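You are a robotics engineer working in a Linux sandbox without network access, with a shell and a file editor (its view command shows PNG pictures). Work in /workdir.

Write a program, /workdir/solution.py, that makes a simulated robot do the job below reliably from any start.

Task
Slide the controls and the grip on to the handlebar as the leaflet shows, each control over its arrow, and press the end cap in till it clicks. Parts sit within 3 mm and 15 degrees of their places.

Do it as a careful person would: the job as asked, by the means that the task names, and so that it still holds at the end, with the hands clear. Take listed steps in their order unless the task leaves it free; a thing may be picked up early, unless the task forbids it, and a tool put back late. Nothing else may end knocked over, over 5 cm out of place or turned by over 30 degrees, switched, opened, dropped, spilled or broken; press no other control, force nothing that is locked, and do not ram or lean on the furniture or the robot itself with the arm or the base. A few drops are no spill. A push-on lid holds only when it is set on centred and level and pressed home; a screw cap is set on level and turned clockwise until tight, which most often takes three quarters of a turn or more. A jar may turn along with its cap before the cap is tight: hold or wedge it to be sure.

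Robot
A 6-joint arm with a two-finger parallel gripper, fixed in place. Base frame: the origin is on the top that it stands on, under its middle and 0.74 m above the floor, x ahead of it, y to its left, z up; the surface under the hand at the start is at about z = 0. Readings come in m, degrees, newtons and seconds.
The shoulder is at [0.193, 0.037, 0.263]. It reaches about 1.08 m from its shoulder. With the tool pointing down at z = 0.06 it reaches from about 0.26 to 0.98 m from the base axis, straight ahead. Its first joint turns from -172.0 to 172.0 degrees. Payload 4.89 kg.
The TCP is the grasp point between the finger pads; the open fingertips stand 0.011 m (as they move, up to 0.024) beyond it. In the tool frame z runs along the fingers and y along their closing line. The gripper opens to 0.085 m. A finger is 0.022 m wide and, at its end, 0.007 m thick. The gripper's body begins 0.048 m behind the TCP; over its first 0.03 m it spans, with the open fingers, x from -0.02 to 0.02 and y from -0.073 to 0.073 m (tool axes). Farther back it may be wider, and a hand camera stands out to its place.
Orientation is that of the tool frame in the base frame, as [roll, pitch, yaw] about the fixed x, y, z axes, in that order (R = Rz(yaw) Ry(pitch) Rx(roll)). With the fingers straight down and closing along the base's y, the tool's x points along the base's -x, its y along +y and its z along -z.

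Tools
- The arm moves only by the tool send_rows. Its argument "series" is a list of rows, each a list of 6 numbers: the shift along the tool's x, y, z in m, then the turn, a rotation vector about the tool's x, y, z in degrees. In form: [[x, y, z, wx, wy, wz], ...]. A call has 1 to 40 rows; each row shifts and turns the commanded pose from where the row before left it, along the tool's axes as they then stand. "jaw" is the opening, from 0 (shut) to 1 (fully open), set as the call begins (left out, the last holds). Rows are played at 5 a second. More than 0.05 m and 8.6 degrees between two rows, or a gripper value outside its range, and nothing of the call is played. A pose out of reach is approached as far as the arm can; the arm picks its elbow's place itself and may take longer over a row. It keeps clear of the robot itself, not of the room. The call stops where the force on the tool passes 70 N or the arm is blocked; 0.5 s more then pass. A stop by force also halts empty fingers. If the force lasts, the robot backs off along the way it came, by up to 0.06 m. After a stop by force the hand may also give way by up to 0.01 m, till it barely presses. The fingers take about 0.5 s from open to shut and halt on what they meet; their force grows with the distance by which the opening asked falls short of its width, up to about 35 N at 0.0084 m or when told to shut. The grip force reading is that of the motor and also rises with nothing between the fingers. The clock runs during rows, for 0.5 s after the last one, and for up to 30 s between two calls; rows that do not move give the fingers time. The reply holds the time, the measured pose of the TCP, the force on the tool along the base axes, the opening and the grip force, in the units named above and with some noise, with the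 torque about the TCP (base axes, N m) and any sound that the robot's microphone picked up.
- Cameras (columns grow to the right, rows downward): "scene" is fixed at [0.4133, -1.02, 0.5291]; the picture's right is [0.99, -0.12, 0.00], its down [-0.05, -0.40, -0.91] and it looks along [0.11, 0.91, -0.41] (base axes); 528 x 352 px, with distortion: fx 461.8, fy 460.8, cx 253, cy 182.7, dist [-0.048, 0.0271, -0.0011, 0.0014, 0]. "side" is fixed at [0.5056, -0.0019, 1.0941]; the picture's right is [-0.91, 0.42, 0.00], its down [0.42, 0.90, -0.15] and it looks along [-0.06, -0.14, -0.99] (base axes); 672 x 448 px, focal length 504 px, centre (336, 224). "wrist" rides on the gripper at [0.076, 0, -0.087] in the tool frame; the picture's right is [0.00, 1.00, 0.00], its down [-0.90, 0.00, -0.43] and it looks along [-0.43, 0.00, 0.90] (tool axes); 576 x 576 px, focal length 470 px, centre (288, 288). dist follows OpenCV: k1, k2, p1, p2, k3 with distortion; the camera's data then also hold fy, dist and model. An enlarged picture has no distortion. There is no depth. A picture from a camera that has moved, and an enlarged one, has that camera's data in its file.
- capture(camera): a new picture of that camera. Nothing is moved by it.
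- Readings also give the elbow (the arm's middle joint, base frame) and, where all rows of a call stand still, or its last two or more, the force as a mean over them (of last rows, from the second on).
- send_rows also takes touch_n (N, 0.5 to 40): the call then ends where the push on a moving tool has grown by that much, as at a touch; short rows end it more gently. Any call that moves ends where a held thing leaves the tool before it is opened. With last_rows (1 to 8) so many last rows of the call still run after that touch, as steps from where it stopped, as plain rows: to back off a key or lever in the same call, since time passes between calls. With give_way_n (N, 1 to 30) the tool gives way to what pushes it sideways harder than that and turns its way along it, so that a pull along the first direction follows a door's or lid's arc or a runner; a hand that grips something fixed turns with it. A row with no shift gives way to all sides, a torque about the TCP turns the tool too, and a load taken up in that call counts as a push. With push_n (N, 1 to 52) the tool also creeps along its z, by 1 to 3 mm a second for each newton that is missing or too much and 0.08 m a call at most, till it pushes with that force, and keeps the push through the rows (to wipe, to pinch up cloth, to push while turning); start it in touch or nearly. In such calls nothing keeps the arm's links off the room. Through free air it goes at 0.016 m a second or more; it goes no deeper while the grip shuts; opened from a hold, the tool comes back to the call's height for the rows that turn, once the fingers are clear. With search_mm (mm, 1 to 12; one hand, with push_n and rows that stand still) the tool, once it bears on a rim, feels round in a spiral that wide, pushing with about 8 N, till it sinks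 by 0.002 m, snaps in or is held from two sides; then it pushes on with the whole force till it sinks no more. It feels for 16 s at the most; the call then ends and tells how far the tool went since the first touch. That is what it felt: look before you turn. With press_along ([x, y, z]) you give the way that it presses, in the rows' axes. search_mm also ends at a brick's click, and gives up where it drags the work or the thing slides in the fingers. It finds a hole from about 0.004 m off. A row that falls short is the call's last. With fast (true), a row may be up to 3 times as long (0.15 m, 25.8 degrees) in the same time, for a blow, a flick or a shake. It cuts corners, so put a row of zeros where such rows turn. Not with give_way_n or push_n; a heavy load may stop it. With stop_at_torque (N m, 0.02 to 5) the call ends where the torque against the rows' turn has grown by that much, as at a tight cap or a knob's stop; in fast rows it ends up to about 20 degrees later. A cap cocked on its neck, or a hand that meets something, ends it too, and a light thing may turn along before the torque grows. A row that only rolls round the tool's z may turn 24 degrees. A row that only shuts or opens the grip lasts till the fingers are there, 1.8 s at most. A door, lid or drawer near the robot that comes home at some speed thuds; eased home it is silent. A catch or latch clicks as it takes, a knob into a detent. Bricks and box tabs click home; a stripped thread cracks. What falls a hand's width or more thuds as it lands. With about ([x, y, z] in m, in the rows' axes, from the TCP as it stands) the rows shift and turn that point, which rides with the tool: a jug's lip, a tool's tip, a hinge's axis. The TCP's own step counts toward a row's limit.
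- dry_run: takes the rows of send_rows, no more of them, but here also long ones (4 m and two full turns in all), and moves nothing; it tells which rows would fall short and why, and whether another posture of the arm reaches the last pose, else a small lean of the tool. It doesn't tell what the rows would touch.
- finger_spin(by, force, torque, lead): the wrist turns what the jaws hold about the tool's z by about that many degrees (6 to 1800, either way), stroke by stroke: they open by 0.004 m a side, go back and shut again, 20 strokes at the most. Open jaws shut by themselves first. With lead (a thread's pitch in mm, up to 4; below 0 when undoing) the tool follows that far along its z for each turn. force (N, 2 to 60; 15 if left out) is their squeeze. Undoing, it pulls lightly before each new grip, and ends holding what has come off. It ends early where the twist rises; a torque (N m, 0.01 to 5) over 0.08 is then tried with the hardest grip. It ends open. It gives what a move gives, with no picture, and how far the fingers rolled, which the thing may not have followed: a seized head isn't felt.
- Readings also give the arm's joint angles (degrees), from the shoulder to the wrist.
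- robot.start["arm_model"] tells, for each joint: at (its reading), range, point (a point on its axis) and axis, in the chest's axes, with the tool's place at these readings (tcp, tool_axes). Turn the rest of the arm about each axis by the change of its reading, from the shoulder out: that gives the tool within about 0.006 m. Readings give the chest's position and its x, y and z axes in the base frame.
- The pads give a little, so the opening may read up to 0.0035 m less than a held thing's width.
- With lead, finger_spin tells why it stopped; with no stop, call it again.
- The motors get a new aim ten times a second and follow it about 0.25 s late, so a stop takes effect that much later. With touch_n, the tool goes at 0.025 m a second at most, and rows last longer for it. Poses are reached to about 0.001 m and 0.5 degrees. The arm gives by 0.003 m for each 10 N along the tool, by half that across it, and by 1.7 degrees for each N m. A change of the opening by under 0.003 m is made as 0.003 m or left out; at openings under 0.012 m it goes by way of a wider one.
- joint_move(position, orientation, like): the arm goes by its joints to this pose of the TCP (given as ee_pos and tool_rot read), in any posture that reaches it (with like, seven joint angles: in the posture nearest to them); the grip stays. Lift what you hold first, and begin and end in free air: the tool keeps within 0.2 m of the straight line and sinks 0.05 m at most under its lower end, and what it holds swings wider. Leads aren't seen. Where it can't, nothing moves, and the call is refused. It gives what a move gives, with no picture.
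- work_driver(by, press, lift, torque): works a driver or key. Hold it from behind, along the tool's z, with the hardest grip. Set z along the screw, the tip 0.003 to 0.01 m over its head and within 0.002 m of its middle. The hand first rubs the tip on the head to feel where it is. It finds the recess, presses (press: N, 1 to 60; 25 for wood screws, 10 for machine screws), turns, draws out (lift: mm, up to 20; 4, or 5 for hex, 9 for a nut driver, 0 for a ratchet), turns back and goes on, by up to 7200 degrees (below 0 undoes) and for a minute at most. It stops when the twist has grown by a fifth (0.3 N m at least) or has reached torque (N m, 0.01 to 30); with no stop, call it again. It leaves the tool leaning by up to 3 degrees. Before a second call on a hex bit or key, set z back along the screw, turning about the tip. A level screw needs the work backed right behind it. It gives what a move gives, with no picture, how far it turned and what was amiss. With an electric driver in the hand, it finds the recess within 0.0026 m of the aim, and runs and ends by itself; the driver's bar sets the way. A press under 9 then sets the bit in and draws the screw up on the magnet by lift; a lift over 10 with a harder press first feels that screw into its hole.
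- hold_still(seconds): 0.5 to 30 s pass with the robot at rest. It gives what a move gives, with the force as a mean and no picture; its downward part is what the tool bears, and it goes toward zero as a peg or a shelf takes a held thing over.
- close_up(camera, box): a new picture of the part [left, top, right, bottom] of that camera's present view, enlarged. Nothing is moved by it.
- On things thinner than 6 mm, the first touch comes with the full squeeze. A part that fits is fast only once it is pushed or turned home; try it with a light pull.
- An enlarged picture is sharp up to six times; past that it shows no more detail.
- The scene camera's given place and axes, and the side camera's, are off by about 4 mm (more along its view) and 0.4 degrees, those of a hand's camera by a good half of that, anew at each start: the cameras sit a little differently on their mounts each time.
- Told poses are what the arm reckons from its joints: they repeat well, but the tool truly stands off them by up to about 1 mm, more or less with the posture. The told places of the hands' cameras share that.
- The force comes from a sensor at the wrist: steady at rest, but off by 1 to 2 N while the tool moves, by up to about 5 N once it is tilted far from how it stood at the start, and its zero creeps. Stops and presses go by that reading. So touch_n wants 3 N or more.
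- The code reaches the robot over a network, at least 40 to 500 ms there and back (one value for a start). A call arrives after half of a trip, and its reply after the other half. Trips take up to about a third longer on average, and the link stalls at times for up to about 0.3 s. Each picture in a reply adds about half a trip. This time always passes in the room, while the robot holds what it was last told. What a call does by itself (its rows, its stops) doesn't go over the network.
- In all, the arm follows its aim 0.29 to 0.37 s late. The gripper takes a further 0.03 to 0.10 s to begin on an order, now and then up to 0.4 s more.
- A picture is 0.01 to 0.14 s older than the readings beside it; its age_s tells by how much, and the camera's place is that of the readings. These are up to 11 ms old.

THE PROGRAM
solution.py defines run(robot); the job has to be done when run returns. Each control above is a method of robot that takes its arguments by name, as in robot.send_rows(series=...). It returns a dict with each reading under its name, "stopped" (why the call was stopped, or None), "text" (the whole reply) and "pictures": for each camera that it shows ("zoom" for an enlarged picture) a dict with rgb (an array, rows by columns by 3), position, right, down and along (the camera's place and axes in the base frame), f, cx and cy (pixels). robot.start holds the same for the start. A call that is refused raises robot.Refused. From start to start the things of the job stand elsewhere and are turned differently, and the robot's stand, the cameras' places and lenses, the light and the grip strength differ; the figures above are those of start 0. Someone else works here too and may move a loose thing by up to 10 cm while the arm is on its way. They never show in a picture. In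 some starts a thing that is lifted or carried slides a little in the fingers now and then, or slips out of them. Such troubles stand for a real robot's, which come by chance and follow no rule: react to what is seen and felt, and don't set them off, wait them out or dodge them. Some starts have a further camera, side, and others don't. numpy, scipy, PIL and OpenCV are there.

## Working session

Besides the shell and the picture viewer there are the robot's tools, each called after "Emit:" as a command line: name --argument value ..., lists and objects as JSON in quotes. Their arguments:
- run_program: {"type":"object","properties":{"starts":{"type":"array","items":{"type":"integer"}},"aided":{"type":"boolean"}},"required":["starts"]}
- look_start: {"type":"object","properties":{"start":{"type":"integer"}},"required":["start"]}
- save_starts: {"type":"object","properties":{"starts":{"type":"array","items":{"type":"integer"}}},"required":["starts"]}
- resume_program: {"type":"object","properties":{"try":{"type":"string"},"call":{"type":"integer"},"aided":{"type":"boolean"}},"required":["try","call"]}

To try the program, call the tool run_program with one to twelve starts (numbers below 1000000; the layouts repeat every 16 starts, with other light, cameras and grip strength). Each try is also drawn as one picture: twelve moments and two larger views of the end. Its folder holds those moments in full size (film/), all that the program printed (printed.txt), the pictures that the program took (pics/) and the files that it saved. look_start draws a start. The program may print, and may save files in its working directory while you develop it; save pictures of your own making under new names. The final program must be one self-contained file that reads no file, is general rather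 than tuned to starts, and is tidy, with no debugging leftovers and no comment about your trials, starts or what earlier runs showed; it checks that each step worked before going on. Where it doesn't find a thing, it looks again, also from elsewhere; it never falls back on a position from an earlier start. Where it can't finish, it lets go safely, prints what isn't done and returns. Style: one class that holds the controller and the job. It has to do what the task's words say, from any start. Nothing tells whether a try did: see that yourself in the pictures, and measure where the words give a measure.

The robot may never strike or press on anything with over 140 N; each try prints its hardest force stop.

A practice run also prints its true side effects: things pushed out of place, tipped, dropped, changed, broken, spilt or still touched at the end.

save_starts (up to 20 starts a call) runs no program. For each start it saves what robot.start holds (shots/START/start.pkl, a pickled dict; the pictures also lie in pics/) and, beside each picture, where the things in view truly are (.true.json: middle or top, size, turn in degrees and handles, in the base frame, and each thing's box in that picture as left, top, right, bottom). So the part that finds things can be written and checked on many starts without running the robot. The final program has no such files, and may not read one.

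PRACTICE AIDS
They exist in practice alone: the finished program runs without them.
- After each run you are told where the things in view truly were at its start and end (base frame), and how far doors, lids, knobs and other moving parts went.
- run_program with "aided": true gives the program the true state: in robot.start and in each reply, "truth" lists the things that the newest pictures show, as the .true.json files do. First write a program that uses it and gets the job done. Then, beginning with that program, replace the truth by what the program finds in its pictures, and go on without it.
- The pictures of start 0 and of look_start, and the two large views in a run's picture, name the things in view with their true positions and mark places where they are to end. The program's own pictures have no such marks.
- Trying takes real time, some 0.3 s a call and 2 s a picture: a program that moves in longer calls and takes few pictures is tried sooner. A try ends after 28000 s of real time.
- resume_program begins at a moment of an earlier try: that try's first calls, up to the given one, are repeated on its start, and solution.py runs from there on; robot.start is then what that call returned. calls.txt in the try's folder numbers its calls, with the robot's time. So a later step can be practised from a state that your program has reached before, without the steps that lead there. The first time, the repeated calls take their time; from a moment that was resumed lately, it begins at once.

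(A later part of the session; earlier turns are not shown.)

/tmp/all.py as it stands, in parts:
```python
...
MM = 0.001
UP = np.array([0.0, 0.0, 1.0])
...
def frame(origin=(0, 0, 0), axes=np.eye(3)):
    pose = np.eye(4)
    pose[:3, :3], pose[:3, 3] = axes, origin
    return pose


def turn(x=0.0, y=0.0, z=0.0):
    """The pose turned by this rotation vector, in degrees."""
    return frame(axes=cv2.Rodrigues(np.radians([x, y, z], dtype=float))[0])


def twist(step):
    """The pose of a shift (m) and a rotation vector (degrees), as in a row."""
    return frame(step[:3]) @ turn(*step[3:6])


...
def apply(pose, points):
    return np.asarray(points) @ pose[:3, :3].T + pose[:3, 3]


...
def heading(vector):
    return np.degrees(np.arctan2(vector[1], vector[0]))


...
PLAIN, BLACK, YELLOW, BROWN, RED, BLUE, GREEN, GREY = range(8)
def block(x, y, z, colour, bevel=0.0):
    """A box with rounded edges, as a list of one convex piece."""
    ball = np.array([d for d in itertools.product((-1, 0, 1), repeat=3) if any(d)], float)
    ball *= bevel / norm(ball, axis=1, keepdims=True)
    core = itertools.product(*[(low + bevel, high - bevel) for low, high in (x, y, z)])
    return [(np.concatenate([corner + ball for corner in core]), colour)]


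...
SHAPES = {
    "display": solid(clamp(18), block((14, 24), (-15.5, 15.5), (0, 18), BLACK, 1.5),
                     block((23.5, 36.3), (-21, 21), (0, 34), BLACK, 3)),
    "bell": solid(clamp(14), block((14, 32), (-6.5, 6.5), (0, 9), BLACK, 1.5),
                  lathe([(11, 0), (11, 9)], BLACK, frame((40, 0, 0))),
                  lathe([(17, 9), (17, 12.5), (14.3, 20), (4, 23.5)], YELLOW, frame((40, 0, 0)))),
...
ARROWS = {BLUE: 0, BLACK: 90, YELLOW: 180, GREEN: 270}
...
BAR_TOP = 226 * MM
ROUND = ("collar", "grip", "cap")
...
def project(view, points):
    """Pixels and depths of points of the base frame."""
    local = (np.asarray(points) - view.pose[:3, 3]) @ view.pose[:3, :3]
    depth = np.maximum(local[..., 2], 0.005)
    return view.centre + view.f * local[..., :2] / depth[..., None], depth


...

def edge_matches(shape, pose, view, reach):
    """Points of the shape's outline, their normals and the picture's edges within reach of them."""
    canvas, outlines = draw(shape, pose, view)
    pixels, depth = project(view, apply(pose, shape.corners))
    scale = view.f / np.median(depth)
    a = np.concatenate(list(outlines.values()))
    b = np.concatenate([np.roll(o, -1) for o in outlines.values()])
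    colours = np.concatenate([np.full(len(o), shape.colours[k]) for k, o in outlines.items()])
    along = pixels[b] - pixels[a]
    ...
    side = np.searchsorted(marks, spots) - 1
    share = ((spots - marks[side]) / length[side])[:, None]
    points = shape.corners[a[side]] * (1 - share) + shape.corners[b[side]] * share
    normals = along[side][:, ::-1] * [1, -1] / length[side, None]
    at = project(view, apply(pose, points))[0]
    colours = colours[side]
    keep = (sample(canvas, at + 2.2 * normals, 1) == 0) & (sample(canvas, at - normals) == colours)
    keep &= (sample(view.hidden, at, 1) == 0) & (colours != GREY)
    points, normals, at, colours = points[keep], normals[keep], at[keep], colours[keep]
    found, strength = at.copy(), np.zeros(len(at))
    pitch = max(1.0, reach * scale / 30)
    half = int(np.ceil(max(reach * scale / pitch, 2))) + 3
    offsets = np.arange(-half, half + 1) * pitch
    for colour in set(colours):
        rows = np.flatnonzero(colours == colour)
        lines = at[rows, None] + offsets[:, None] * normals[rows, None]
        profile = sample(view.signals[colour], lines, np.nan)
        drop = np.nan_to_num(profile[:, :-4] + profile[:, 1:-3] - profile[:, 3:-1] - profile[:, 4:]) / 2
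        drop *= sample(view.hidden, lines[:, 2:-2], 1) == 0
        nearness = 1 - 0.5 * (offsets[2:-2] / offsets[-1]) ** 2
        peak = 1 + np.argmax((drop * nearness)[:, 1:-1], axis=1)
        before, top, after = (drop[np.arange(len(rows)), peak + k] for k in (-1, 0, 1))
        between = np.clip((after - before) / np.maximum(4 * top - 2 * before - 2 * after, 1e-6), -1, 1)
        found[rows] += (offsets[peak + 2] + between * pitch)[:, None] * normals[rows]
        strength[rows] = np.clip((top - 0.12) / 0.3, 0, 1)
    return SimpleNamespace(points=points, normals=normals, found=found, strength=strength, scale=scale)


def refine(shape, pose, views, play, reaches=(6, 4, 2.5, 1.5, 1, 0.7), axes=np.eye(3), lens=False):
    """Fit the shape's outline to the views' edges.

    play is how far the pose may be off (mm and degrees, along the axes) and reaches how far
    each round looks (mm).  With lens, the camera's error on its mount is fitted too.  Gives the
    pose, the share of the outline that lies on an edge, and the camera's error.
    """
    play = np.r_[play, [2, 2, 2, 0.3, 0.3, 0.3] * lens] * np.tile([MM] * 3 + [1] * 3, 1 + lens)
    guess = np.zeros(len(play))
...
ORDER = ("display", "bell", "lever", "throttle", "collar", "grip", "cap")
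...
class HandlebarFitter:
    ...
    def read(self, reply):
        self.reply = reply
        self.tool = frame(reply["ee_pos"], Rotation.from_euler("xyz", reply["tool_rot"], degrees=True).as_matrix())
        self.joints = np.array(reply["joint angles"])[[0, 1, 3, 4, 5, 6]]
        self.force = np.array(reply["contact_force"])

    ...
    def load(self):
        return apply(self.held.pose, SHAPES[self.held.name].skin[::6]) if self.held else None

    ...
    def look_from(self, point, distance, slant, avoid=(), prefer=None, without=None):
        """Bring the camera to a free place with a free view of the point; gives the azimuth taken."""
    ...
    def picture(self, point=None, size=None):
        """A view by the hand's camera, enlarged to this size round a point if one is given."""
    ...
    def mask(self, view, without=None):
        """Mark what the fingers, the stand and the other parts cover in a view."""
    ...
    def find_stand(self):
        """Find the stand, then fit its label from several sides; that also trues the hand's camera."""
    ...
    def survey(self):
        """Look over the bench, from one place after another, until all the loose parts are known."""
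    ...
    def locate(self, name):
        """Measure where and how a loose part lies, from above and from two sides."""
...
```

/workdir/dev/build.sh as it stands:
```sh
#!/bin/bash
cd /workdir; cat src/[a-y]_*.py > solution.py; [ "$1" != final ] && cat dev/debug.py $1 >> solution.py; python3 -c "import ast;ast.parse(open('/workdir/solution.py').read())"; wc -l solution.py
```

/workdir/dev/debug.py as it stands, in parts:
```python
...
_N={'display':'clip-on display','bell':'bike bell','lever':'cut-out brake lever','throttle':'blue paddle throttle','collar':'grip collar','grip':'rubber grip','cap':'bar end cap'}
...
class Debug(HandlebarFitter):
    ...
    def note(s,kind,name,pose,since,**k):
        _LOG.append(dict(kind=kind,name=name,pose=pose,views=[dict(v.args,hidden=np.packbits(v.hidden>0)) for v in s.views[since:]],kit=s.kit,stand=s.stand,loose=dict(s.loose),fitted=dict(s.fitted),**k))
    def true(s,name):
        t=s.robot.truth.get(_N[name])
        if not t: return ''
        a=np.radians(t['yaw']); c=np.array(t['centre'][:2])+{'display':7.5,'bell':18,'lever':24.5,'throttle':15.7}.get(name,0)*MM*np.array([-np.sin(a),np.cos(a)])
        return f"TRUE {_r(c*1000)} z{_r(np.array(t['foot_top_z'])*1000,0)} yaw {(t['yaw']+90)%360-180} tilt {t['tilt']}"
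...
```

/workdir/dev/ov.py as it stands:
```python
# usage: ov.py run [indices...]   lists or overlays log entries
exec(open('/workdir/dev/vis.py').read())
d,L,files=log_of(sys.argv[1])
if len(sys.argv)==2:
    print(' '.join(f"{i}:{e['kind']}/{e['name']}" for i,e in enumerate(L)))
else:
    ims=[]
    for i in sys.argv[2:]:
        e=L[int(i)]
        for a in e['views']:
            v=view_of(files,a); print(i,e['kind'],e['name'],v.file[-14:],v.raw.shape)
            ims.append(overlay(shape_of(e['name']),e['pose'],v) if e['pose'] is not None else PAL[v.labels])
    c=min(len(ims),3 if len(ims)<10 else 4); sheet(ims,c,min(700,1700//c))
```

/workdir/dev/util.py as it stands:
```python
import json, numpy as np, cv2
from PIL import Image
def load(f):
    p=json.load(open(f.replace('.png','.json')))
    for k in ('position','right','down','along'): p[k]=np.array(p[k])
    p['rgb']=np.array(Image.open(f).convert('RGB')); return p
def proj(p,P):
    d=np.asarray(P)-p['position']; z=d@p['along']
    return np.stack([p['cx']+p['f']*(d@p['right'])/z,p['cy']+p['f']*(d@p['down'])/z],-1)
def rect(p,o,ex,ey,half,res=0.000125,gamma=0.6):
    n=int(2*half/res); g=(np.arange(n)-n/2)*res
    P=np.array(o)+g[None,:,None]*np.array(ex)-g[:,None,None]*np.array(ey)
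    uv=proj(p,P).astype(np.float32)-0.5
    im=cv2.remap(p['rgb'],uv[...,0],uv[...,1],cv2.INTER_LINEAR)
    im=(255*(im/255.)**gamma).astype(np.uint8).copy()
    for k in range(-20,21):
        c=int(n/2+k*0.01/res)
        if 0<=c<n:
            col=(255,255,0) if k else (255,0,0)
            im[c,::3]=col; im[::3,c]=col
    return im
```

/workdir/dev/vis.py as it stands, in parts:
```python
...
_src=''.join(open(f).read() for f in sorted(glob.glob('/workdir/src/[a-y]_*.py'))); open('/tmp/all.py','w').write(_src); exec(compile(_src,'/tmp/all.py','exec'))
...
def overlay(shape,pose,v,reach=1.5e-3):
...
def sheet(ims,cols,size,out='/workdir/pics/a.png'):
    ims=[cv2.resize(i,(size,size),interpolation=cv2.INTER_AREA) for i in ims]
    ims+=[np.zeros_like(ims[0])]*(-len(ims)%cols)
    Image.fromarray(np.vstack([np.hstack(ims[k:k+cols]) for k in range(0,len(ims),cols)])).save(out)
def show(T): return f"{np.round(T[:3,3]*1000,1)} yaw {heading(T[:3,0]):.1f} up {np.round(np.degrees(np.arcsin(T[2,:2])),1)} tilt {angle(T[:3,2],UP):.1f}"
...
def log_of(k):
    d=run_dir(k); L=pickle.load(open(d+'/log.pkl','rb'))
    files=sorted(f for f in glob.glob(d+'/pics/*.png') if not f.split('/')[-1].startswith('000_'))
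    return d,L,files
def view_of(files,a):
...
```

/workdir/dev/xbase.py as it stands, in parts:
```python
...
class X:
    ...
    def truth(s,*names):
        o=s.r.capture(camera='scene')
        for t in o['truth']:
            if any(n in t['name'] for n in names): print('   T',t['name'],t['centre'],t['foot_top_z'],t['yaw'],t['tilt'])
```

View /workdir/pics/a.png

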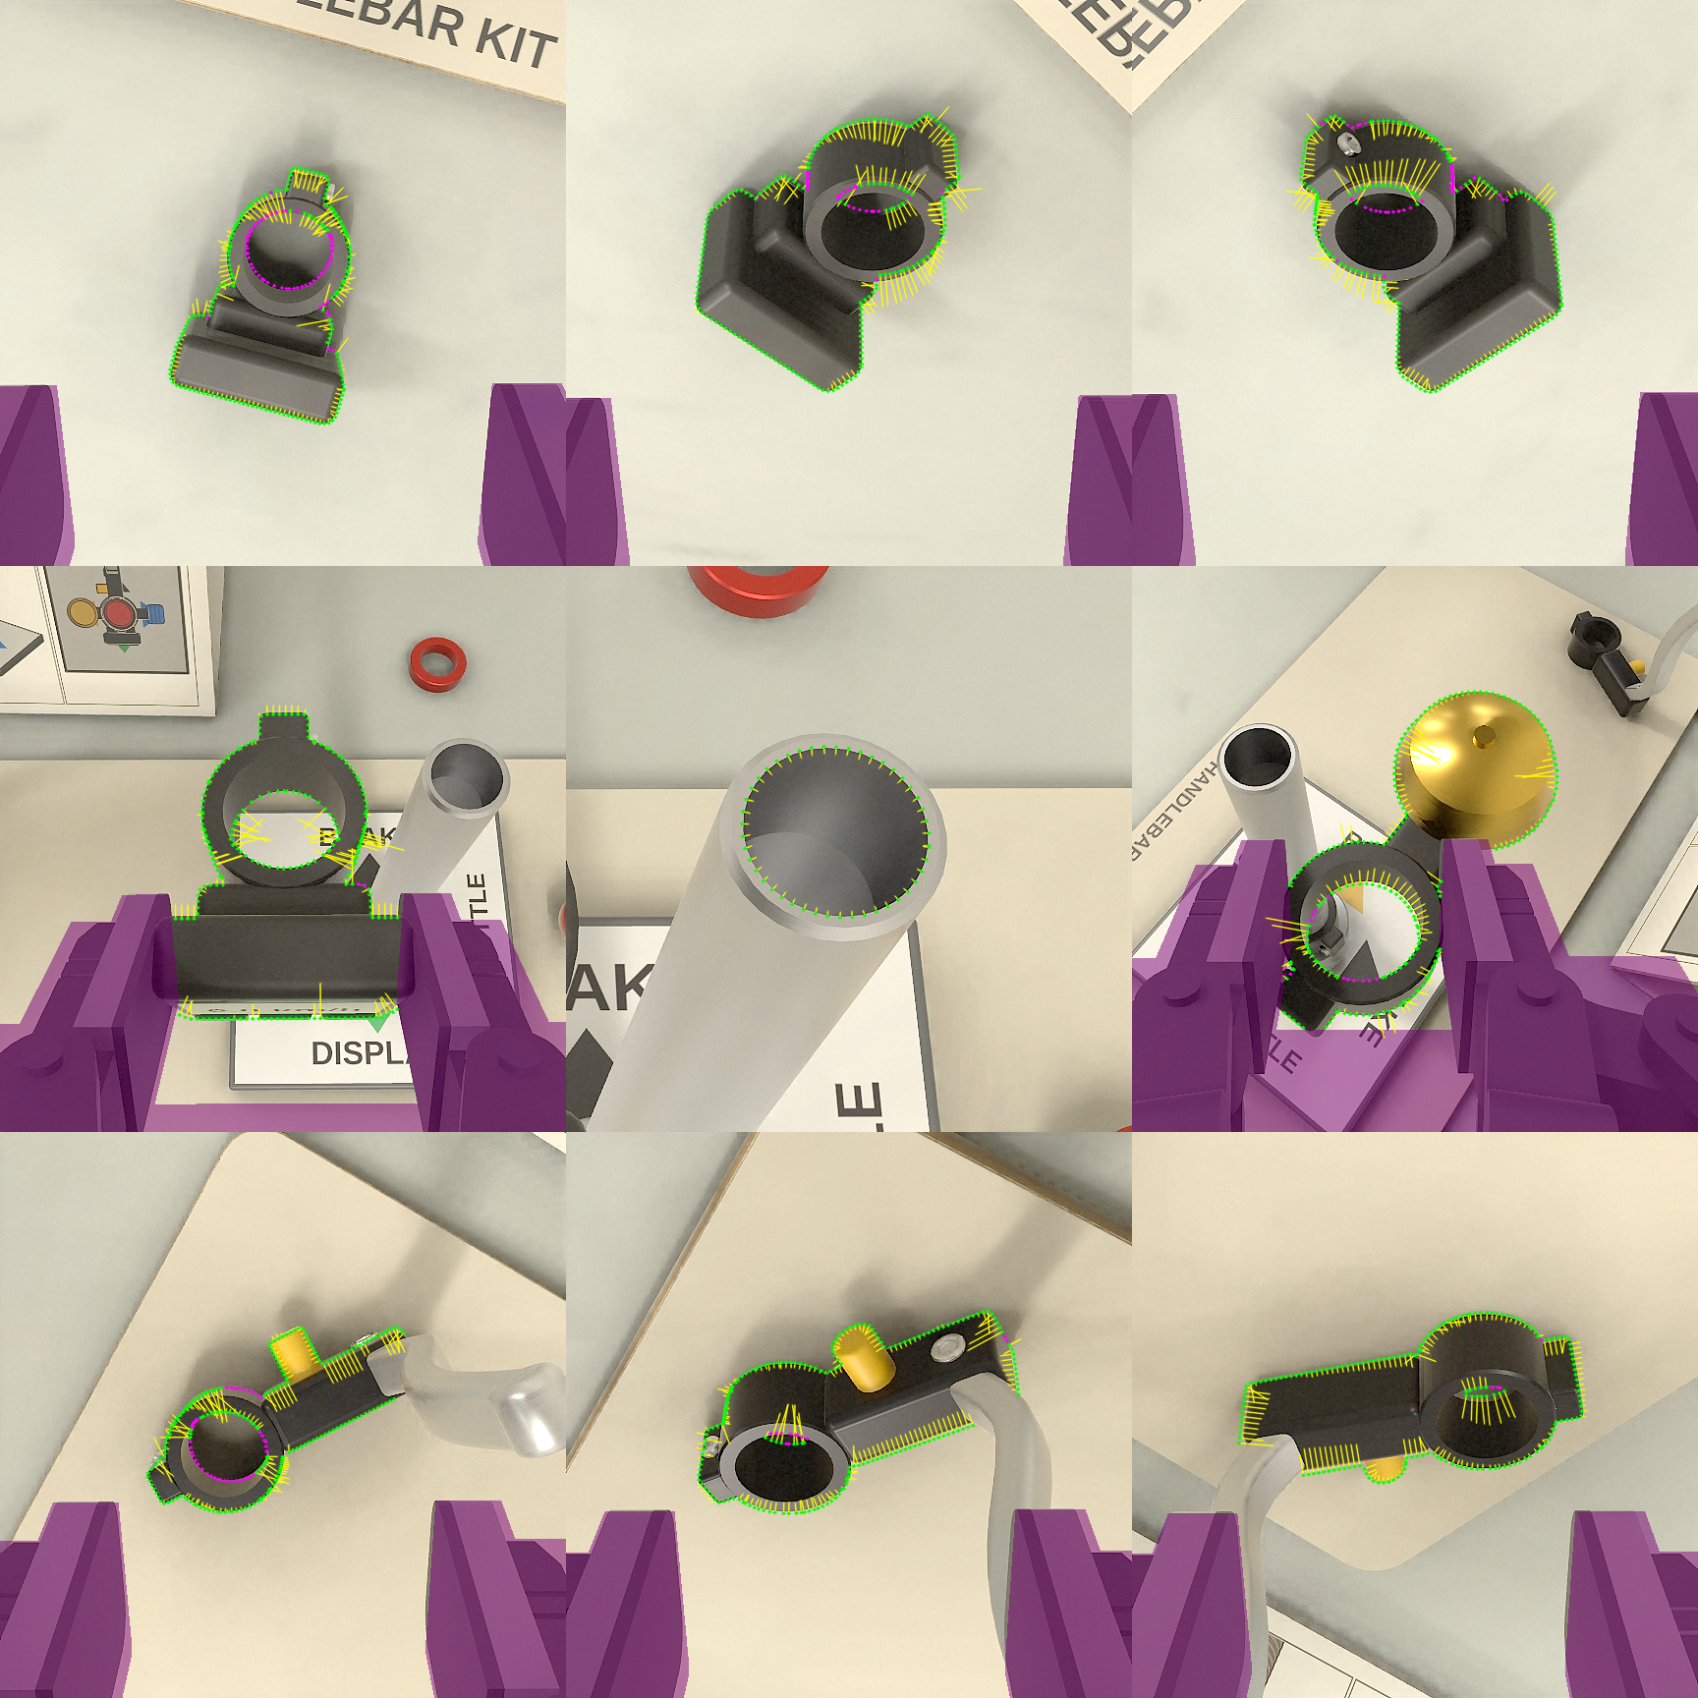

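```bash
cd /workdir; cat > dev/c1.py <<'E'
def _collect(s):
    s.find_stand(); k=len(s.views); c=apply(s.stand,(0,0,0.021)); used=[]
    for dist,slant in ((0.6,5),(0.5,25),(0.42,10),(0.27,25),(0.22,45),(0.2,50)):
        try: used=used[-2:]+[s.look_from(c,dist,slant,used[-2:])]
        except RuntimeError: continue
        s.mask(s.picture(c,0.21))
    s.note('stand','stand',s.stand,k)
    k=len(s.views); c=apply(s.stand,(0,0,BAR_TOP))
    for dist,slant in ((0.17,0),(0.17,25),(0.17,75),(0.3,10)):
        try: s.look_from(c,dist,slant)
        except RuntimeError: continue
        s.picture(c,0.04)
    s.note('bar','bore',s.stand,k)
    s.survey()
    for n in ORDER:
        k=len(s.views); s.locate(n); sh=SHAPES[n]; c=apply(s.loose[n],sh.middle); yaw=heading(s.loose[n][:3,0])
        for az,slant in ([(0,0),(0,60),(120,72),(240,30)] if n in ROUND else [(90,0),(90,72),(0,72),(270,72),(180,72),(135,35),(315,35)]):
            try: s.look_from(c,0.2 if n not in('lever','grip') else 0.26,slant,prefer=yaw+az,without=n)
            except RuntimeError: continue
            s.mask(s.picture(c,2*sh.radius+0.015),n)
            if n=='lever' and slant>50: s.mask(s.picture(c+0.055*UP,0.18),n)
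        s.note('many',n,s.loose[n],k)
Debug.run=_collect
E
bash dev/build.sh dev/c1.py
```

```text
1367 solution.py
```

Emit:
run_program --starts '[6]' --aided true

```text
start 6: the program ran to its end; ended at 68 s after 40 calls; force stops 0; side effects: none; picture: runs/012_start6/film.png
truly, at the start (base frame, m): clip-on display middle [0.494, -0.058, 0.026], turned 34.0 degrees; bike bell middle [0.576, -0.288, 0.022], turned 177.0 degrees; cut-out brake lever middle [0.393, 0.013, 0.073], turned 38.0 degrees; blue paddle throttle middle [0.772, -0.349, 0.02], turned 4.0 degrees; grip collar middle [0.73, -0.053, 0.005], turned 88.0 degrees; rubber grip middle [0.708, -0.262, 0.054], turned 168.0 degrees; bar end cap middle [0.804, -0.129, 0.012], turned -60.0 degrees; handlebar stand middle [0.598, -0.124, 0.118], turned -45.0 degrees; handlebar kit board middle [0.59, -0.131, 0.005], turned -45.0 degrees; handlebar leaflet middle [0.567, 0.245, 0.133], turned -45.0 degrees
truly, at the end (base frame, m): clip-on display middle [0.494, -0.058, 0.026], turned 34.0 degrees; bike bell middle [0.576, -0.288, 0.022], turned 177.0 degrees; cut-out brake lever middle [0.393, 0.013, 0.073], turned 38.0 degrees; blue paddle throttle middle [0.772, -0.349, 0.02], turned 4.0 degrees; grip collar middle [0.73, -0.053, 0.005], turned 88.0 degrees; rubber grip middle [0.708, -0.262, 0.054], turned 168.0 degrees; bar end cap middle [0.804, -0.129, 0.012], turned -60.0 degrees; handlebar stand middle [0.598, -0.124, 0.118], turned -45.0 degrees; handlebar kit board middle [0.59, -0.131, 0.005], turned -45.0 degrees
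M[-0.08, 0.03, 0.0] w85.3   
    #19 t36 n28  p[577.4, -53.5, 166.7] F[0.5, 0.7, 0.0] M[-0.12, 0.1, -0.04] w85.3   
    #21 t40 n13  p[662.7, -106.1, 146.6] F[0.4, 0.2, 0.6] M[-0.06, 0.02, -0.03] w85.3   
    #23 t43 n13  p[572.4, -147.1, 285.0] F[-0.5, -0.1, -1.0] M[0.1, -0.12, 0.05] w85.3   
    #25 t45 n5  p[591.9, -126.5, 293.3] F[-0.2, 0.4, -0.2] M[-0.06, -0.04, 0.0] w85.3   
    #27 t48 n8  p[637.9, -51.5, 304.7] F[1.0, 0.6, -0.1] M[-0.16, 0.09, -0.11] w85.3   
    #29 t51 n12  p[595.4, -124.3, 418.3] F[0.3, 0.4, -0.8] M[-0.05, 0.01, 0.01] w85.3   
    #31 t53 n7  p[450.1, -27.3, 388.3] F[-0.6, -0.5, -0.9] M[0.12, -0.15, 0.06] w85.3   
  SPOT bell [367.7, 28.8, 26.0] yaw -45.0 up [0.0, -90.0] tilt 90.0 TRUE [575.1, -306.0] z[9.0, 35.0] yaw 87.0 tilt 0
  SPOT collar [728.7, -49.7, 0.0] yaw 0.0 up [0.0, 0.0] tilt 0.0 TRUE [730.0, -53.0] z[0.0, 10.0] yaw -2.0 tilt 0
  SPOT lever [484.3, -57.7, 27.9] yaw -45.0 up [0.0, -84.3] tilt 84.3 TRUE [377.9, 32.3] z[9.0, 138.0] yaw -52.0 tilt 0
  spot time 1.8 pic 32
    #33 t58 n10  p[683.1, -276.0, 389.4] F[0.2, 0.8, -1.0] M[-0.14, 0.0, -0.01] w85.3   
  SPOT grip [706.4, -262.3, 9.0] yaw 0.0 up [0.0, 0.0] tilt 0.0 TRUE [708.0, -262.0] z[9.0, 99.0] yaw 78.0 tilt 0
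  SPOT throttle [772.1, -330.9, 9.0] yaw -90.0 up [0.0, 0.0] tilt 0.0 TRUE [770.9, -333.3] z[9.0, 31.0] yaw -86.0 tilt 0
  SPOT cap [801.1, -128.4, 0.0] yaw 0.0 up [0.0, 0.0] tilt 0.0 TRUE [804.0, -129.0] z[0.0, 24.0] yaw -150.0 tilt 0
  SPOT display [588.7, -294.5, 36.3] yaw -150.0 up [-90.0, 0.0] tilt 90.0 TRUE [489.8, -51.8] z[9.0, 43.0] yaw -56.0 tilt 0
  spot time 0.6 pic 34
    #35 t61 n8  p[568.1, -303.0, 191.2] F[0.3, -0.1, -0.3] M[0.01, 0.03, 0.04] w85.3   
    #37 t64 n9  p[625.5, -252.4, 152.8] F[0.6, 0.2, 0.0] M[-0.06, 0.07, -0.05] w85.3   
    #39 t68 n16  p[523.0, -251.5, 152.3] F[0.7, 0.3, -0.5] M[-0.08, 0.11, -0.03] w85.3   
LOCATE display merit 0.58 share 0.14 [584.8, -299.8, 42.0] yaw 7.5 up [-80.5, 5.2] tilt 97.9 TRUE [489.8, -51.8] z[9.0, 43.0] yaw -56.0 tilt 0 (1.1s)
Traceback (most recent call last):
  File "solution.py", line 1341, in run
    try: d.run()
         ~~~~~^^
  File "solution.py", line 1360, in _collect
    k=len(s.views); s.locate(n); sh=SHAPES[n]; c=apply(s.loose[n],sh.middle); yaw=heading(s.loose[n][:3,0])
                    ~~~~~~~~^^^
  File "solution.py", line 910, in locate
    raise RuntimeError("its outline doesn't fit")
RuntimeError: its outline doesn't fit

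END real 73 cpu 7 calls 40 pictures 20 sim 68.2
```

```bash
cd /workdir; grep -v "^    #" $(ls -d runs/* | tail -1)/printed.txt | cut -c1-200; python3 dev/ov.py 12
```

```text
STAND [596.2, -123.2, 0.0] yaw -44.7 up [0.0, 0.0] tilt 0.0 fix [-1.83, -0.65, 1.51, 0.22, 0.26, -0.19] white [141.5 143.  134. ] {'name': 'handlebar stand', 'centre': [0.598, -0.124, 0.118], 'size': 
  SPOT bell [367.7, 28.8, 26.0] yaw -45.0 up [0.0, -90.0] tilt 90.0 TRUE [575.1, -306.0] z[9.0, 35.0] yaw 87.0 tilt 0
  SPOT collar [728.7, -49.7, 0.0] yaw 0.0 up [0.0, 0.0] tilt 0.0 TRUE [730.0, -53.0] z[0.0, 10.0] yaw -2.0 tilt 0
  SPOT lever [484.3, -57.7, 27.9] yaw -45.0 up [0.0, -84.3] tilt 84.3 TRUE [377.9, 32.3] z[9.0, 138.0] yaw -52.0 tilt 0
  spot time 1.8 pic 32
  SPOT grip [706.4, -262.3, 9.0] yaw 0.0 up [0.0, 0.0] tilt 0.0 TRUE [708.0, -262.0] z[9.0, 99.0] yaw 78.0 tilt 0
  SPOT throttle [772.1, -330.9, 9.0] yaw -90.0 up [0.0, 0.0] tilt 0.0 TRUE [770.9, -333.3] z[9.0, 31.0] yaw -86.0 tilt 0
  SPOT cap [801.1, -128.4, 0.0] yaw 0.0 up [0.0, 0.0] tilt 0.0 TRUE [804.0, -129.0] z[0.0, 24.0] yaw -150.0 tilt 0
  SPOT display [588.7, -294.5, 36.3] yaw -150.0 up [-90.0, 0.0] tilt 90.0 TRUE [489.8, -51.8] z[9.0, 43.0] yaw -56.0 tilt 0
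  spot time 0.6 pic 34
LOCATE display merit 0.58 share 0.14 [584.8, -299.8, 42.0] yaw 7.5 up [-80.5, 5.2] tilt 97.9 TRUE [489.8, -51.8] z[9.0, 43.0] yaw -56.0 tilt 0 (1.1s)
Traceback (most recent call last):
  File "solution.py", line 1341, in run
    try: d.run()
         ~~~~~^^
  File "solution.py", line 1360, in _collect
    k=len(s.views); s.locate(n); sh=SHAPES[n]; c=apply(s.loose[n],sh.middle); yaw=heading(s.loose[n][:3,0])
                    ~~~~~~~~^^^
  File "solution.py", line 910, in locate
    raise RuntimeError("its outline doesn't fit")
RuntimeError: its outline doesn't fit

END real 73 cpu 7 calls 40 pictures 20 sim 68.2
0:stand/stand 1:stand/stand 2:bar/bore 3:survey/ 4:survey/ 5:locate/display
```

```bash
cd /workdir; python3 - <<'E'
s=open('dev/c1.py').read()
s=s.replace("    s.survey()\n","""    for n in ORDER:
        t=s.robot.truth[_N[n]]; a=np.radians(t['yaw']); c=np.array(t['centre'][:2])+{'display':7.5,'bell':18,'lever':24.5,'throttle':15.7}.get(n,0)*MM*np.array([-np.sin(a),np.cos(a)])
        s.loose[n]=frame([*c,t['foot_top_z'][0]])@turn(z=t['yaw']-90)
""").replace("s.locate(n); ","")
open('dev/c1.py','w').write(s)
E
bash dev/build.sh dev/c1.py
```

```text
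1369 solution.py
```

Emit:
run_program --starts '[6]' --aided true

```text
start 6: the program ran to its end; ended at 265 s after 117 calls; force stops 0; side effects: none; picture: runs/013_start6/film.png
truly, at the start (base frame, m): clip-on display middle [0.494, -0.058, 0.026], turned 34.0 degrees; bike bell middle [0.576, -0.288, 0.022], turned 177.0 degrees; cut-out brake lever middle [0.393, 0.013, 0.073], turned 38.0 degrees; blue paddle throttle middle [0.772, -0.349, 0.02], turned 4.0 degrees; grip collar middle [0.73, -0.053, 0.005], turned 88.0 degrees; rubber grip middle [0.708, -0.262, 0.054], turned 168.0 degrees; bar end cap middle [0.804, -0.129, 0.012], turned -60.0 degrees; handlebar stand middle [0.598, -0.124, 0.118], turned -45.0 degrees; handlebar kit board middle [0.59, -0.131, 0.005], turned -45.0 degrees; handlebar leaflet middle [0.567, 0.245, 0.133], turned -45.0 degrees
truly, at the end (base frame, m): clip-on display middle [0.494, -0.058, 0.026], turned 34.0 degrees; bike bell middle [0.576, -0.288, 0.022], turned 177.0 degrees; cut-out brake lever middle [0.393, 0.013, 0.073], turned 38.0 degrees; blue paddle throttle middle [0.772, -0.349, 0.02], turned 4.0 degrees; grip collar middle [0.73, -0.053, 0.005], turned 88.0 degrees; rubber grip middle [0.708, -0.262, 0.054], turned 168.0 degrees; bar end cap middle [0.804, -0.129, 0.012], turned -60.0 degrees; handlebar stand middle [0.598, -0.124, 0.118], turned -45.0 degrees; handlebar kit board middle [0.59, -0.131, 0.005], turned -45.0 degrees; handlebar leaflet middle [0.567, 0.245, 0.133], turned -45.0 degrees
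w85.3   
    #62 t135 n10  p[527.5, 99.8, 239.2] F[0.2, 0.1, -0.1] M[-0.04, 0.03, -0.04] w85.3   
    #65 t144 n40  p[456.4, -94.5, 97.5] F[-1.4, -1.1, -0.3] M[0.17, -0.24, -0.18] w85.3   
    #66 t145 n1  p[456.2, -94.6, 97.8] F[-1.4, -1.2, -0.2] M[0.19, -0.24, -0.18] w85.3   
    #69 t148 n9  p[325.4, -94.1, 97.0] F[-1.5, -0.9, -1.2] M[0.25, -0.29, -0.01] w85.3   
    #72 t157 n39  p[356.1, 146.6, 98.9] F[1.3, 1.2, -0.6] M[-0.26, 0.16, -0.17] w85.3   
    #75 t160 n7  p[390.7, 78.0, 160.5] F[0.2, 0.5, -0.8] M[-0.12, 0.04, -0.02] w85.3   
    #77 t165 n22  p[372.1, -47.0, 208.3] F[0.0, 0.1, -0.6] M[-0.01, -0.01, 0.0] w85.3   
    #79 t173 n36  p[739.7, -358.3, 108.7] F[-0.6, -0.6, -0.9] M[0.06, -0.12, 0.08] w85.3   
    #81 t179 n18  p[824.3, -297.2, 80.0] F[0.5, 0.8, 0.7] M[-0.09, -0.01, -0.08] w85.3   
    #83 t189 n40  p[753.7, -420.3, 79.3] F[-1.7, -1.2, -0.3] M[0.22, -0.27, -0.08] w85.3   
    #84 t190 n1  p[753.6, -420.3, 79.3] F[-1.9, -1.2, -0.4] M[0.21, -0.28, -0.09] w85.3   
    #86 t193 n10  p[699.4, -366.7, 80.5] F[-0.7, -0.3, -1.7] M[0.07, -0.25, 0.09] w85.3   
    #88 t200 n28  p[800.3, -247.7, 116.8] F[0.5, 1.1, 0.3] M[-0.2, 0.09, -0.07] w85.3   
    #90 t203 n11  p[788.6, -332.6, 111.7] F[0.6, 0.6, 0.5] M[-0.1, 0.08, -0.03] w85.3   
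    #92 t209 n24  p[755.1, -365.1, 112.5] F[0.1, -0.1, -0.4] M[0.04, 0.0, 0.02] w85.3   
    #94 t214 n20  p[700.0, -36.0, 144.2] F[0.5, 0.2, -0.8] M[-0.08, 0.05, 0.0] w85.3   
    #96 t217 n9  p[772.4, -95.4, 78.9] F[-1.0, -0.3, 0.2] M[0.05, -0.22, -0.09] w85.3   
    #98 t224 n29  p[647.2, 30.6, 181.5] F[0.8, 0.4, -0.4] M[-0.12, 0.12, -0.03] w85.3   
    #100 t228 n15  p[722.0, -66.1, 99.2] F[0.0, 0.2, -0.2] M[-0.05, 0.0, 0.01] w85.3   
    #102 t233 n22  p[698.8, -294.2, 202.6] F[-0.9, 0.0, -0.5] M[0.06, -0.14, 0.0] w85.3   
    #104 t236 n10  p[736.9, -153.7, 158.2] F[0.7, 1.0, -0.1] M[-0.21, 0.12, -0.09] w85.3   
    #106 t242 n27  p[581.6, -296.1, 132.4] F[-0.7, -0.1, -1.5] M[0.06, -0.21, 0.11] w85.3   
    #108 t247 n18  p[739.8, -293.5, 199.4] F[0.3, -0.4, -0.5] M[0.06, 0.03, -0.01] w85.3   
    #110 t252 n19  p[838.5, -129.5, 100.4] F[0.3, -0.2, 0.5] M[0.0, -0.04, -0.05] w85.3   
    #112 t255 n10  p[729.0, -171.3, 126.8] F[-0.3, -0.3, -1.2] M[0.08, -0.1, 0.07] w85.3   
    #114 t259 n12  p[823.1, -200.8, 70.7] F[-1.5, -1.1, 0.2] M[0.17, -0.27, -0.14] w85.3   
    #116 t265 n28  p[803.8, -114.5, 106.3] F[0.3, -0.1, -0.5] M[-0.01, 0.04, -0.02] w85.3   
END real 289 cpu 15 calls 117 pictures 59 sim 265.2
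```

```bash
cd /workdir; grep -v "^    #" $(ls -d runs/* | tail -1)/printed.txt | cut -c1-200; python3 dev/ov.py 13; python3 -c "
import json
for o in json.load(open('shots/6/pics/000_side.true.json'))['things']: print(o)"
```

```text
STAND [596.2, -123.2, 0.0] yaw -45.1 up [0.0, 0.0] tilt 0.0 fix [-1.11, -1.03, 1.41, 0.16, 0.14, 0.16] white [141.5 142.5 135. ] {'name': 'handlebar stand', 'centre': [0.598, -0.124, 0.118], 'size': [
END real 289 cpu 15 calls 117 pictures 59 sim 265.2
0:stand/stand 1:stand/stand 2:bar/bore 3:many/display 4:many/bell 5:many/lever 6:many/throttle 7:many/collar 8:many/grip 9:many/cap
{'name': 'clip-on display', 'centre': [0.494, -0.058, 0.026], 'size': [0.042, 0.057, 0.034], 'yaw': 34.0, 'tilt': 0, 'foot_top_z': [0.009, 0.043], 'box': [311, 214, 341, 245]}
{'name': 'bike bell', 'centre': [0.576, -0.288, 0.022], 'size': [0.034, 0.078, 0.026], 'yaw': 177.0, 'tilt': 0, 'foot_top_z': [0.009, 0.035], 'box': [365, 313, 387, 362]}
{'name': 'cut-out brake lever', 'centre': [0.393, 0.013, 0.073], 'size': [0.036, 0.091, 0.129], 'yaw': 38.0, 'tilt': 0, 'foot_top_z': [0.009, 0.138], 'box': [251, 160, 280, 215]}
{'name': 'blue paddle throttle', 'centre': [0.772, -0.349, 0.02], 'size': [0.039, 0.07, 0.022], 'yaw': 4.0, 'tilt': 0, 'foot_top_z': [0.009, 0.031], 'box': [497, 346, 531, 396]}
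{'name': 'grip collar', 'centre': [0.73, -0.053, 0.005], 'size': [0.035, 0.035, 0.01], 'yaw': 88.0, 'tilt': 0, 'foot_top_z': [0.0, 0.01], 'box': [444, 222, 465, 239]}
{'name': 'rubber grip', 'centre': [0.708, -0.262, 0.054], 'size': [0.032, 0.032, 0.09], 'yaw': 168.0, 'tilt': 0, 'foot_top_z': [0.009, 0.099], 'box': [450, 280, 481, 335]}
{'name': 'bar end cap', 'centre': [0.804, -0.129, 0.012], 'size': [0.032, 0.032, 0.024], 'yaw': -60.0, 'tilt': 0, 'foot_top_z': [0.0, 0.024], 'box': [496, 248, 516, 267]}
{'name': 'handlebar stand', 'centre': [0.598, -0.124, 0.118], 'size': [0.146, 0.146, 0.217], 'yaw': -45.0, 'tilt': 0, 'foot_top_z': [0.009, 0.226], 'box': [323, 155, 444, 307]}
{'name': 'handlebar kit board', 'centre': [0.59, -0.131, 0.005], 'size': [0.62, 0.24, 0.009], 'yaw': -45.0, 'tilt': 0, 'foot_top_z': [0.0, 0.009], 'box': [212, 152, 579, 431]}
{'name': 'handlebar leaflet', 'centre': [0.567, 0.245, 0.133], 'size': [0.42, 0.193, 0.265], 'yaw': -45.0, 'tilt': 0, 'foot_top_z': [0.0, 0.265], 'box': [259, 0, 473, 201]}
```

```bash
cd /workdir; python3 dev/ov.py 13 0 1 2 >/dev/null
```

```text
(no output)
```

View /workdir/pics/a.png

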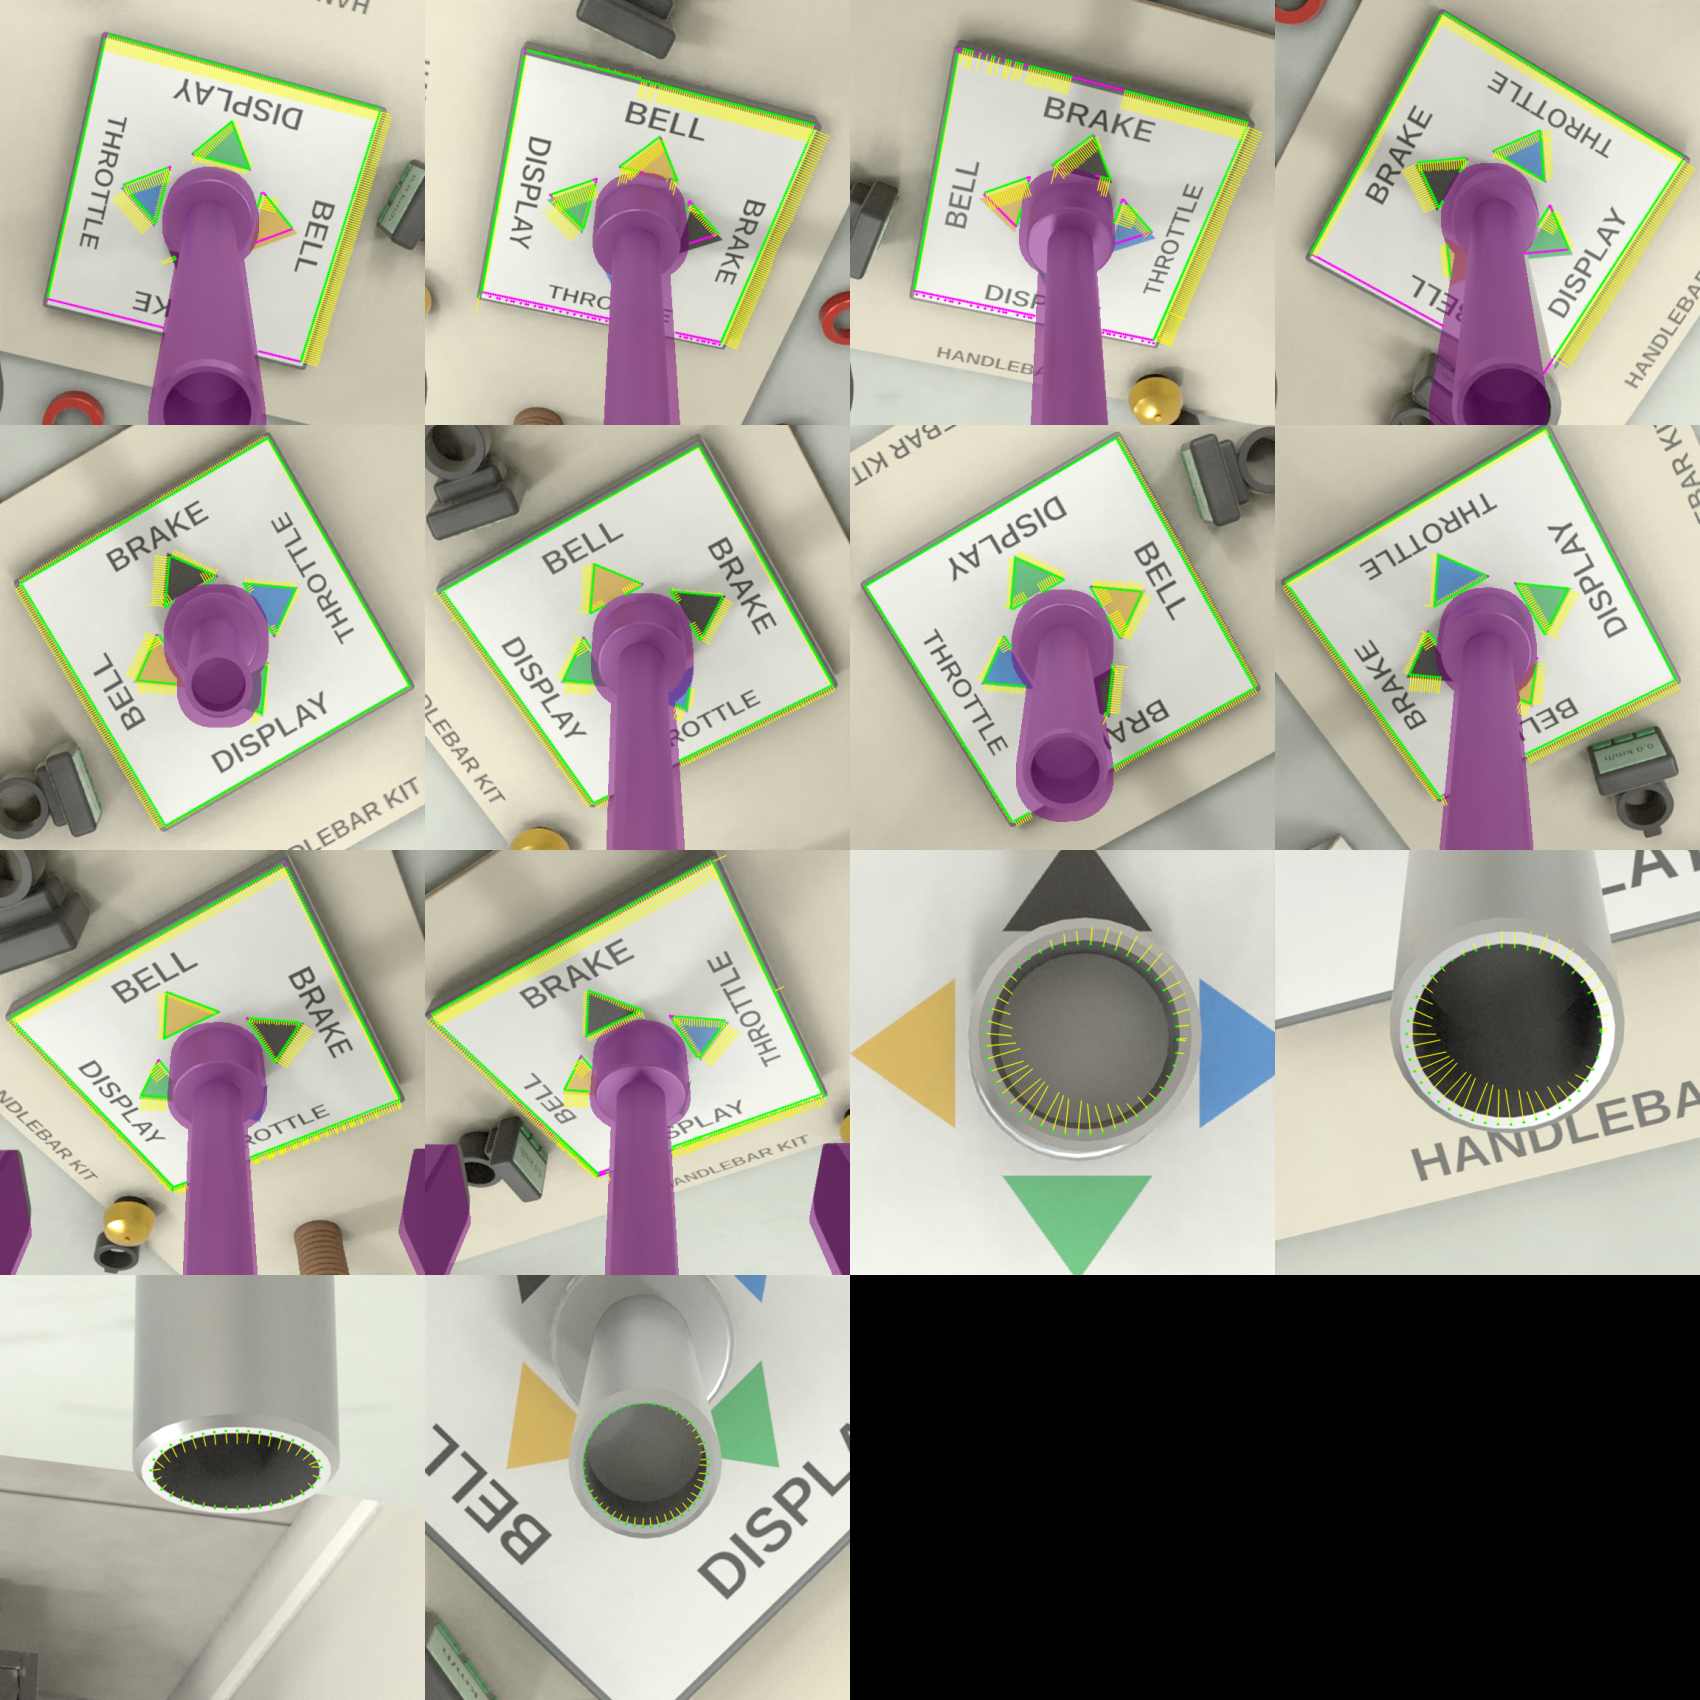

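```bash
cd /workdir; cat > dev/bundle.py <<'E'
exec(open('/workdir/dev/vis.py').read())
import inspect
_em=inspect.getsource(edge_matches) if False else None
exec(_src[_src.index('def edge_matches'):_src.index('def refine')].replace('def edge_matches','def em2').replace("points, normals, at, colours = points[keep]","ia,ib,sh=a[side][keep],b[side][keep],share[keep]\n    points, normals, at, colours = points[keep]").replace("points=points, normals","ia=ia,ib=ib,sh=sh,points=points, normals"))
def light(*groups):
    P=list(itertools.chain(*groups)); c=[p*MM for p,_ in P]; e=np.cumsum([0]+[len(x) for x in c])
    C=np.concatenate(c)
    return SimpleNamespace(corners=C,spans=list(zip(e,e[1:])),colours=[k for _,k in P],centres=np.array([x.mean(0) for x in c]),middle=(C.min(0)+C.max(0))/2)
def bundle(build,par,free,groups,lens=False,reaches=(3,2,1.5,1,0.7,0.5,0.5),slop=0.3,prior=2.0,low=-1):
    """groups: list of dict(views,pose,play(6, mm/deg in the part frame))"""
    names=list(free); n=len(names); sc=[prior]*n; idx=[]
    for g in groups:
        idx.append(len(sc)); sc+=list(np.array(g['play'])*[MM,MM,MM,1,1,1])+([3*MM]*3+[.4]*3 if lens else [1e-9]*6)+[g.get('slop',slop)*MM]*3*len(g['views'])
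    sc=np.array(sc); x=np.zeros(len(sc)); cache={}
    def shape(x):
        k=tuple(x[:n])
        if k not in cache: cache[k]=build(SimpleNamespace(**{**par,**{a:par[a]+d*prior for a,d in zip(names,k)}}))
        return cache[k]
    def poses(x):
        y=x*sc; out=[]
        for g,i in zip(groups,idx):
            T=g['pose']@twist(y[i:i+6]); F=twist(y[i+6:i+12])
            out+=[(v,v.pose@inv(frame(y[i+12+3*j:i+15+3*j])@v.pose@F)@T,g) for j,v in enumerate(g['views'])]
        return out
    def gaps(x):
        C=shape(x).corners
        return np.concatenate([np.sum(m.normals*(project(v,apply(T,C[m.ia]*(1-m.sh)+C[m.ib]*m.sh))[0]-m.found),1)/m.scale for (v,T,_),m in zip(poses(x),M) if len(m.ia)])
    for r in np.array(reaches)*MM:
        M=[em2(shape(x),T,v,r) for v,T,_ in poses(x)]
        st=np.concatenate([m.strength*((m.points[:,2]>low*MM)|bool(g.get('air')))*g.get('w',1) for m,(_,_,g) in zip(M,poses(x))])
        for _ in range(2):
            gp=gaps(x); J=np.array([gaps(x+d)-gp if s>1e-8 else 0*gp for d,s in zip(0.01*np.eye(len(x)),sc)]).T/0.01
            w=st/(1+(gp/(0.35*r))**2)/(1.0*r)**2; H=J.T*w@J+np.eye(len(x)); x-=np.linalg.solve(H,J.T*w@gp+x)
    gp=gaps(x); y=x*sc; sd=np.sqrt(np.diag(inv(H)))*sc
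    print(' '.join(f"{a}={par[a]+y[k]:.2f}±{sd[k]:.2f}" for k,a in enumerate(names)),'| med',round(np.median(np.abs(gp[st>0.2]))*1000,3))
    for g,i in zip(groups,idx):
        g['out']=g['pose']@twist(y[i:i+6]); g['fix']=twist(y[i+6:i+12])
        print('   ',show(g['out']),('fix',np.round(y[i+6:i+12]*[1e3,1e3,1e3,1,1,1],2)) if lens else '','slop',np.round(np.std(y[i+12:i+12+3*len(g['views'])])*1000,2))
    return shape(x),poses(x),{**par,**{a:par[a]+y[k] for k,a in enumerate(names)}}
def wire(shape,T,v,crop=True):
    im=overlay(shape,T,v,0.7e-3)
    return im
def told(files,e):
    vs=[view_of(files,a) for a in e['views']]
    for v in vs: v.pose=v.told
    return vs
E
cat > dev/b1.py <<'E'
exec(open('/workdir/dev/bundle.py').read())
def build(p):
    def arrow(az,col):
        flat=[(x,y,z) for x,y in ((p.base,-p.half),(p.base,p.half),(p.tip,0)) for z in (20.9,21)]
        P=[(np.array(flat),col)]+block((p.edge,72),(-72,72),(20.9,21),BLACK)+block((72,73),(-73,73),(20.9,21),GREY)
        return [(apply(turn(z=az),q),s) for q,s in P]
    return light(*[arrow(a,c) for c,a in ARROWS.items()])
d,L,files=log_of(13); G=[dict(views=told(files,L[0])+told(files,L[1]),pose=L[0]['pose'],play=(5,5,.5,.05,.05,3))]
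d,L,files=log_of(9); G+=[dict(views=told(files,L[0]),pose=L[0]['pose'],play=(5,5,.5,.05,.05,3))]
par=dict(base=24.3,half=15,tip=45,edge=70)
s,P,par=bundle(build,par,par,G,lens=True,reaches=(6,4,3,2,1.5,1,.7,.5))
sheet([wire(s,T,v) for v,T,_ in [P[k] for k in (0,1,4,9,10,11)]],3,560)
pickle.dump([g['fix'] for g in G],open('/tmp/fix.pkl','wb'))
E
time python3 dev/b1.py
```

```text
base=25.41±0.03 half=15.23±0.04 tip=46.75±0.06 edge=70.38±0.05 | med 0.039
    [ 596.1 -123.3    1.2] yaw -44.9 up [-0.  0.] tilt 0.1 ('fix', array([-1.61, -1.11, -0.48,  0.17,  0.22,  0.03])) slop 0.19
    [ 5.613e+02 -1.606e+02  4.000e-01] yaw -44.6 up [0.1 0. ] tilt 0.1 ('fix', array([ 0.86,  1.24,  2.56,  0.07,  0.  , -0.28])) slop 0.23
real	0m3.409s
user	0m4.860s
sys	0m0.136s
```

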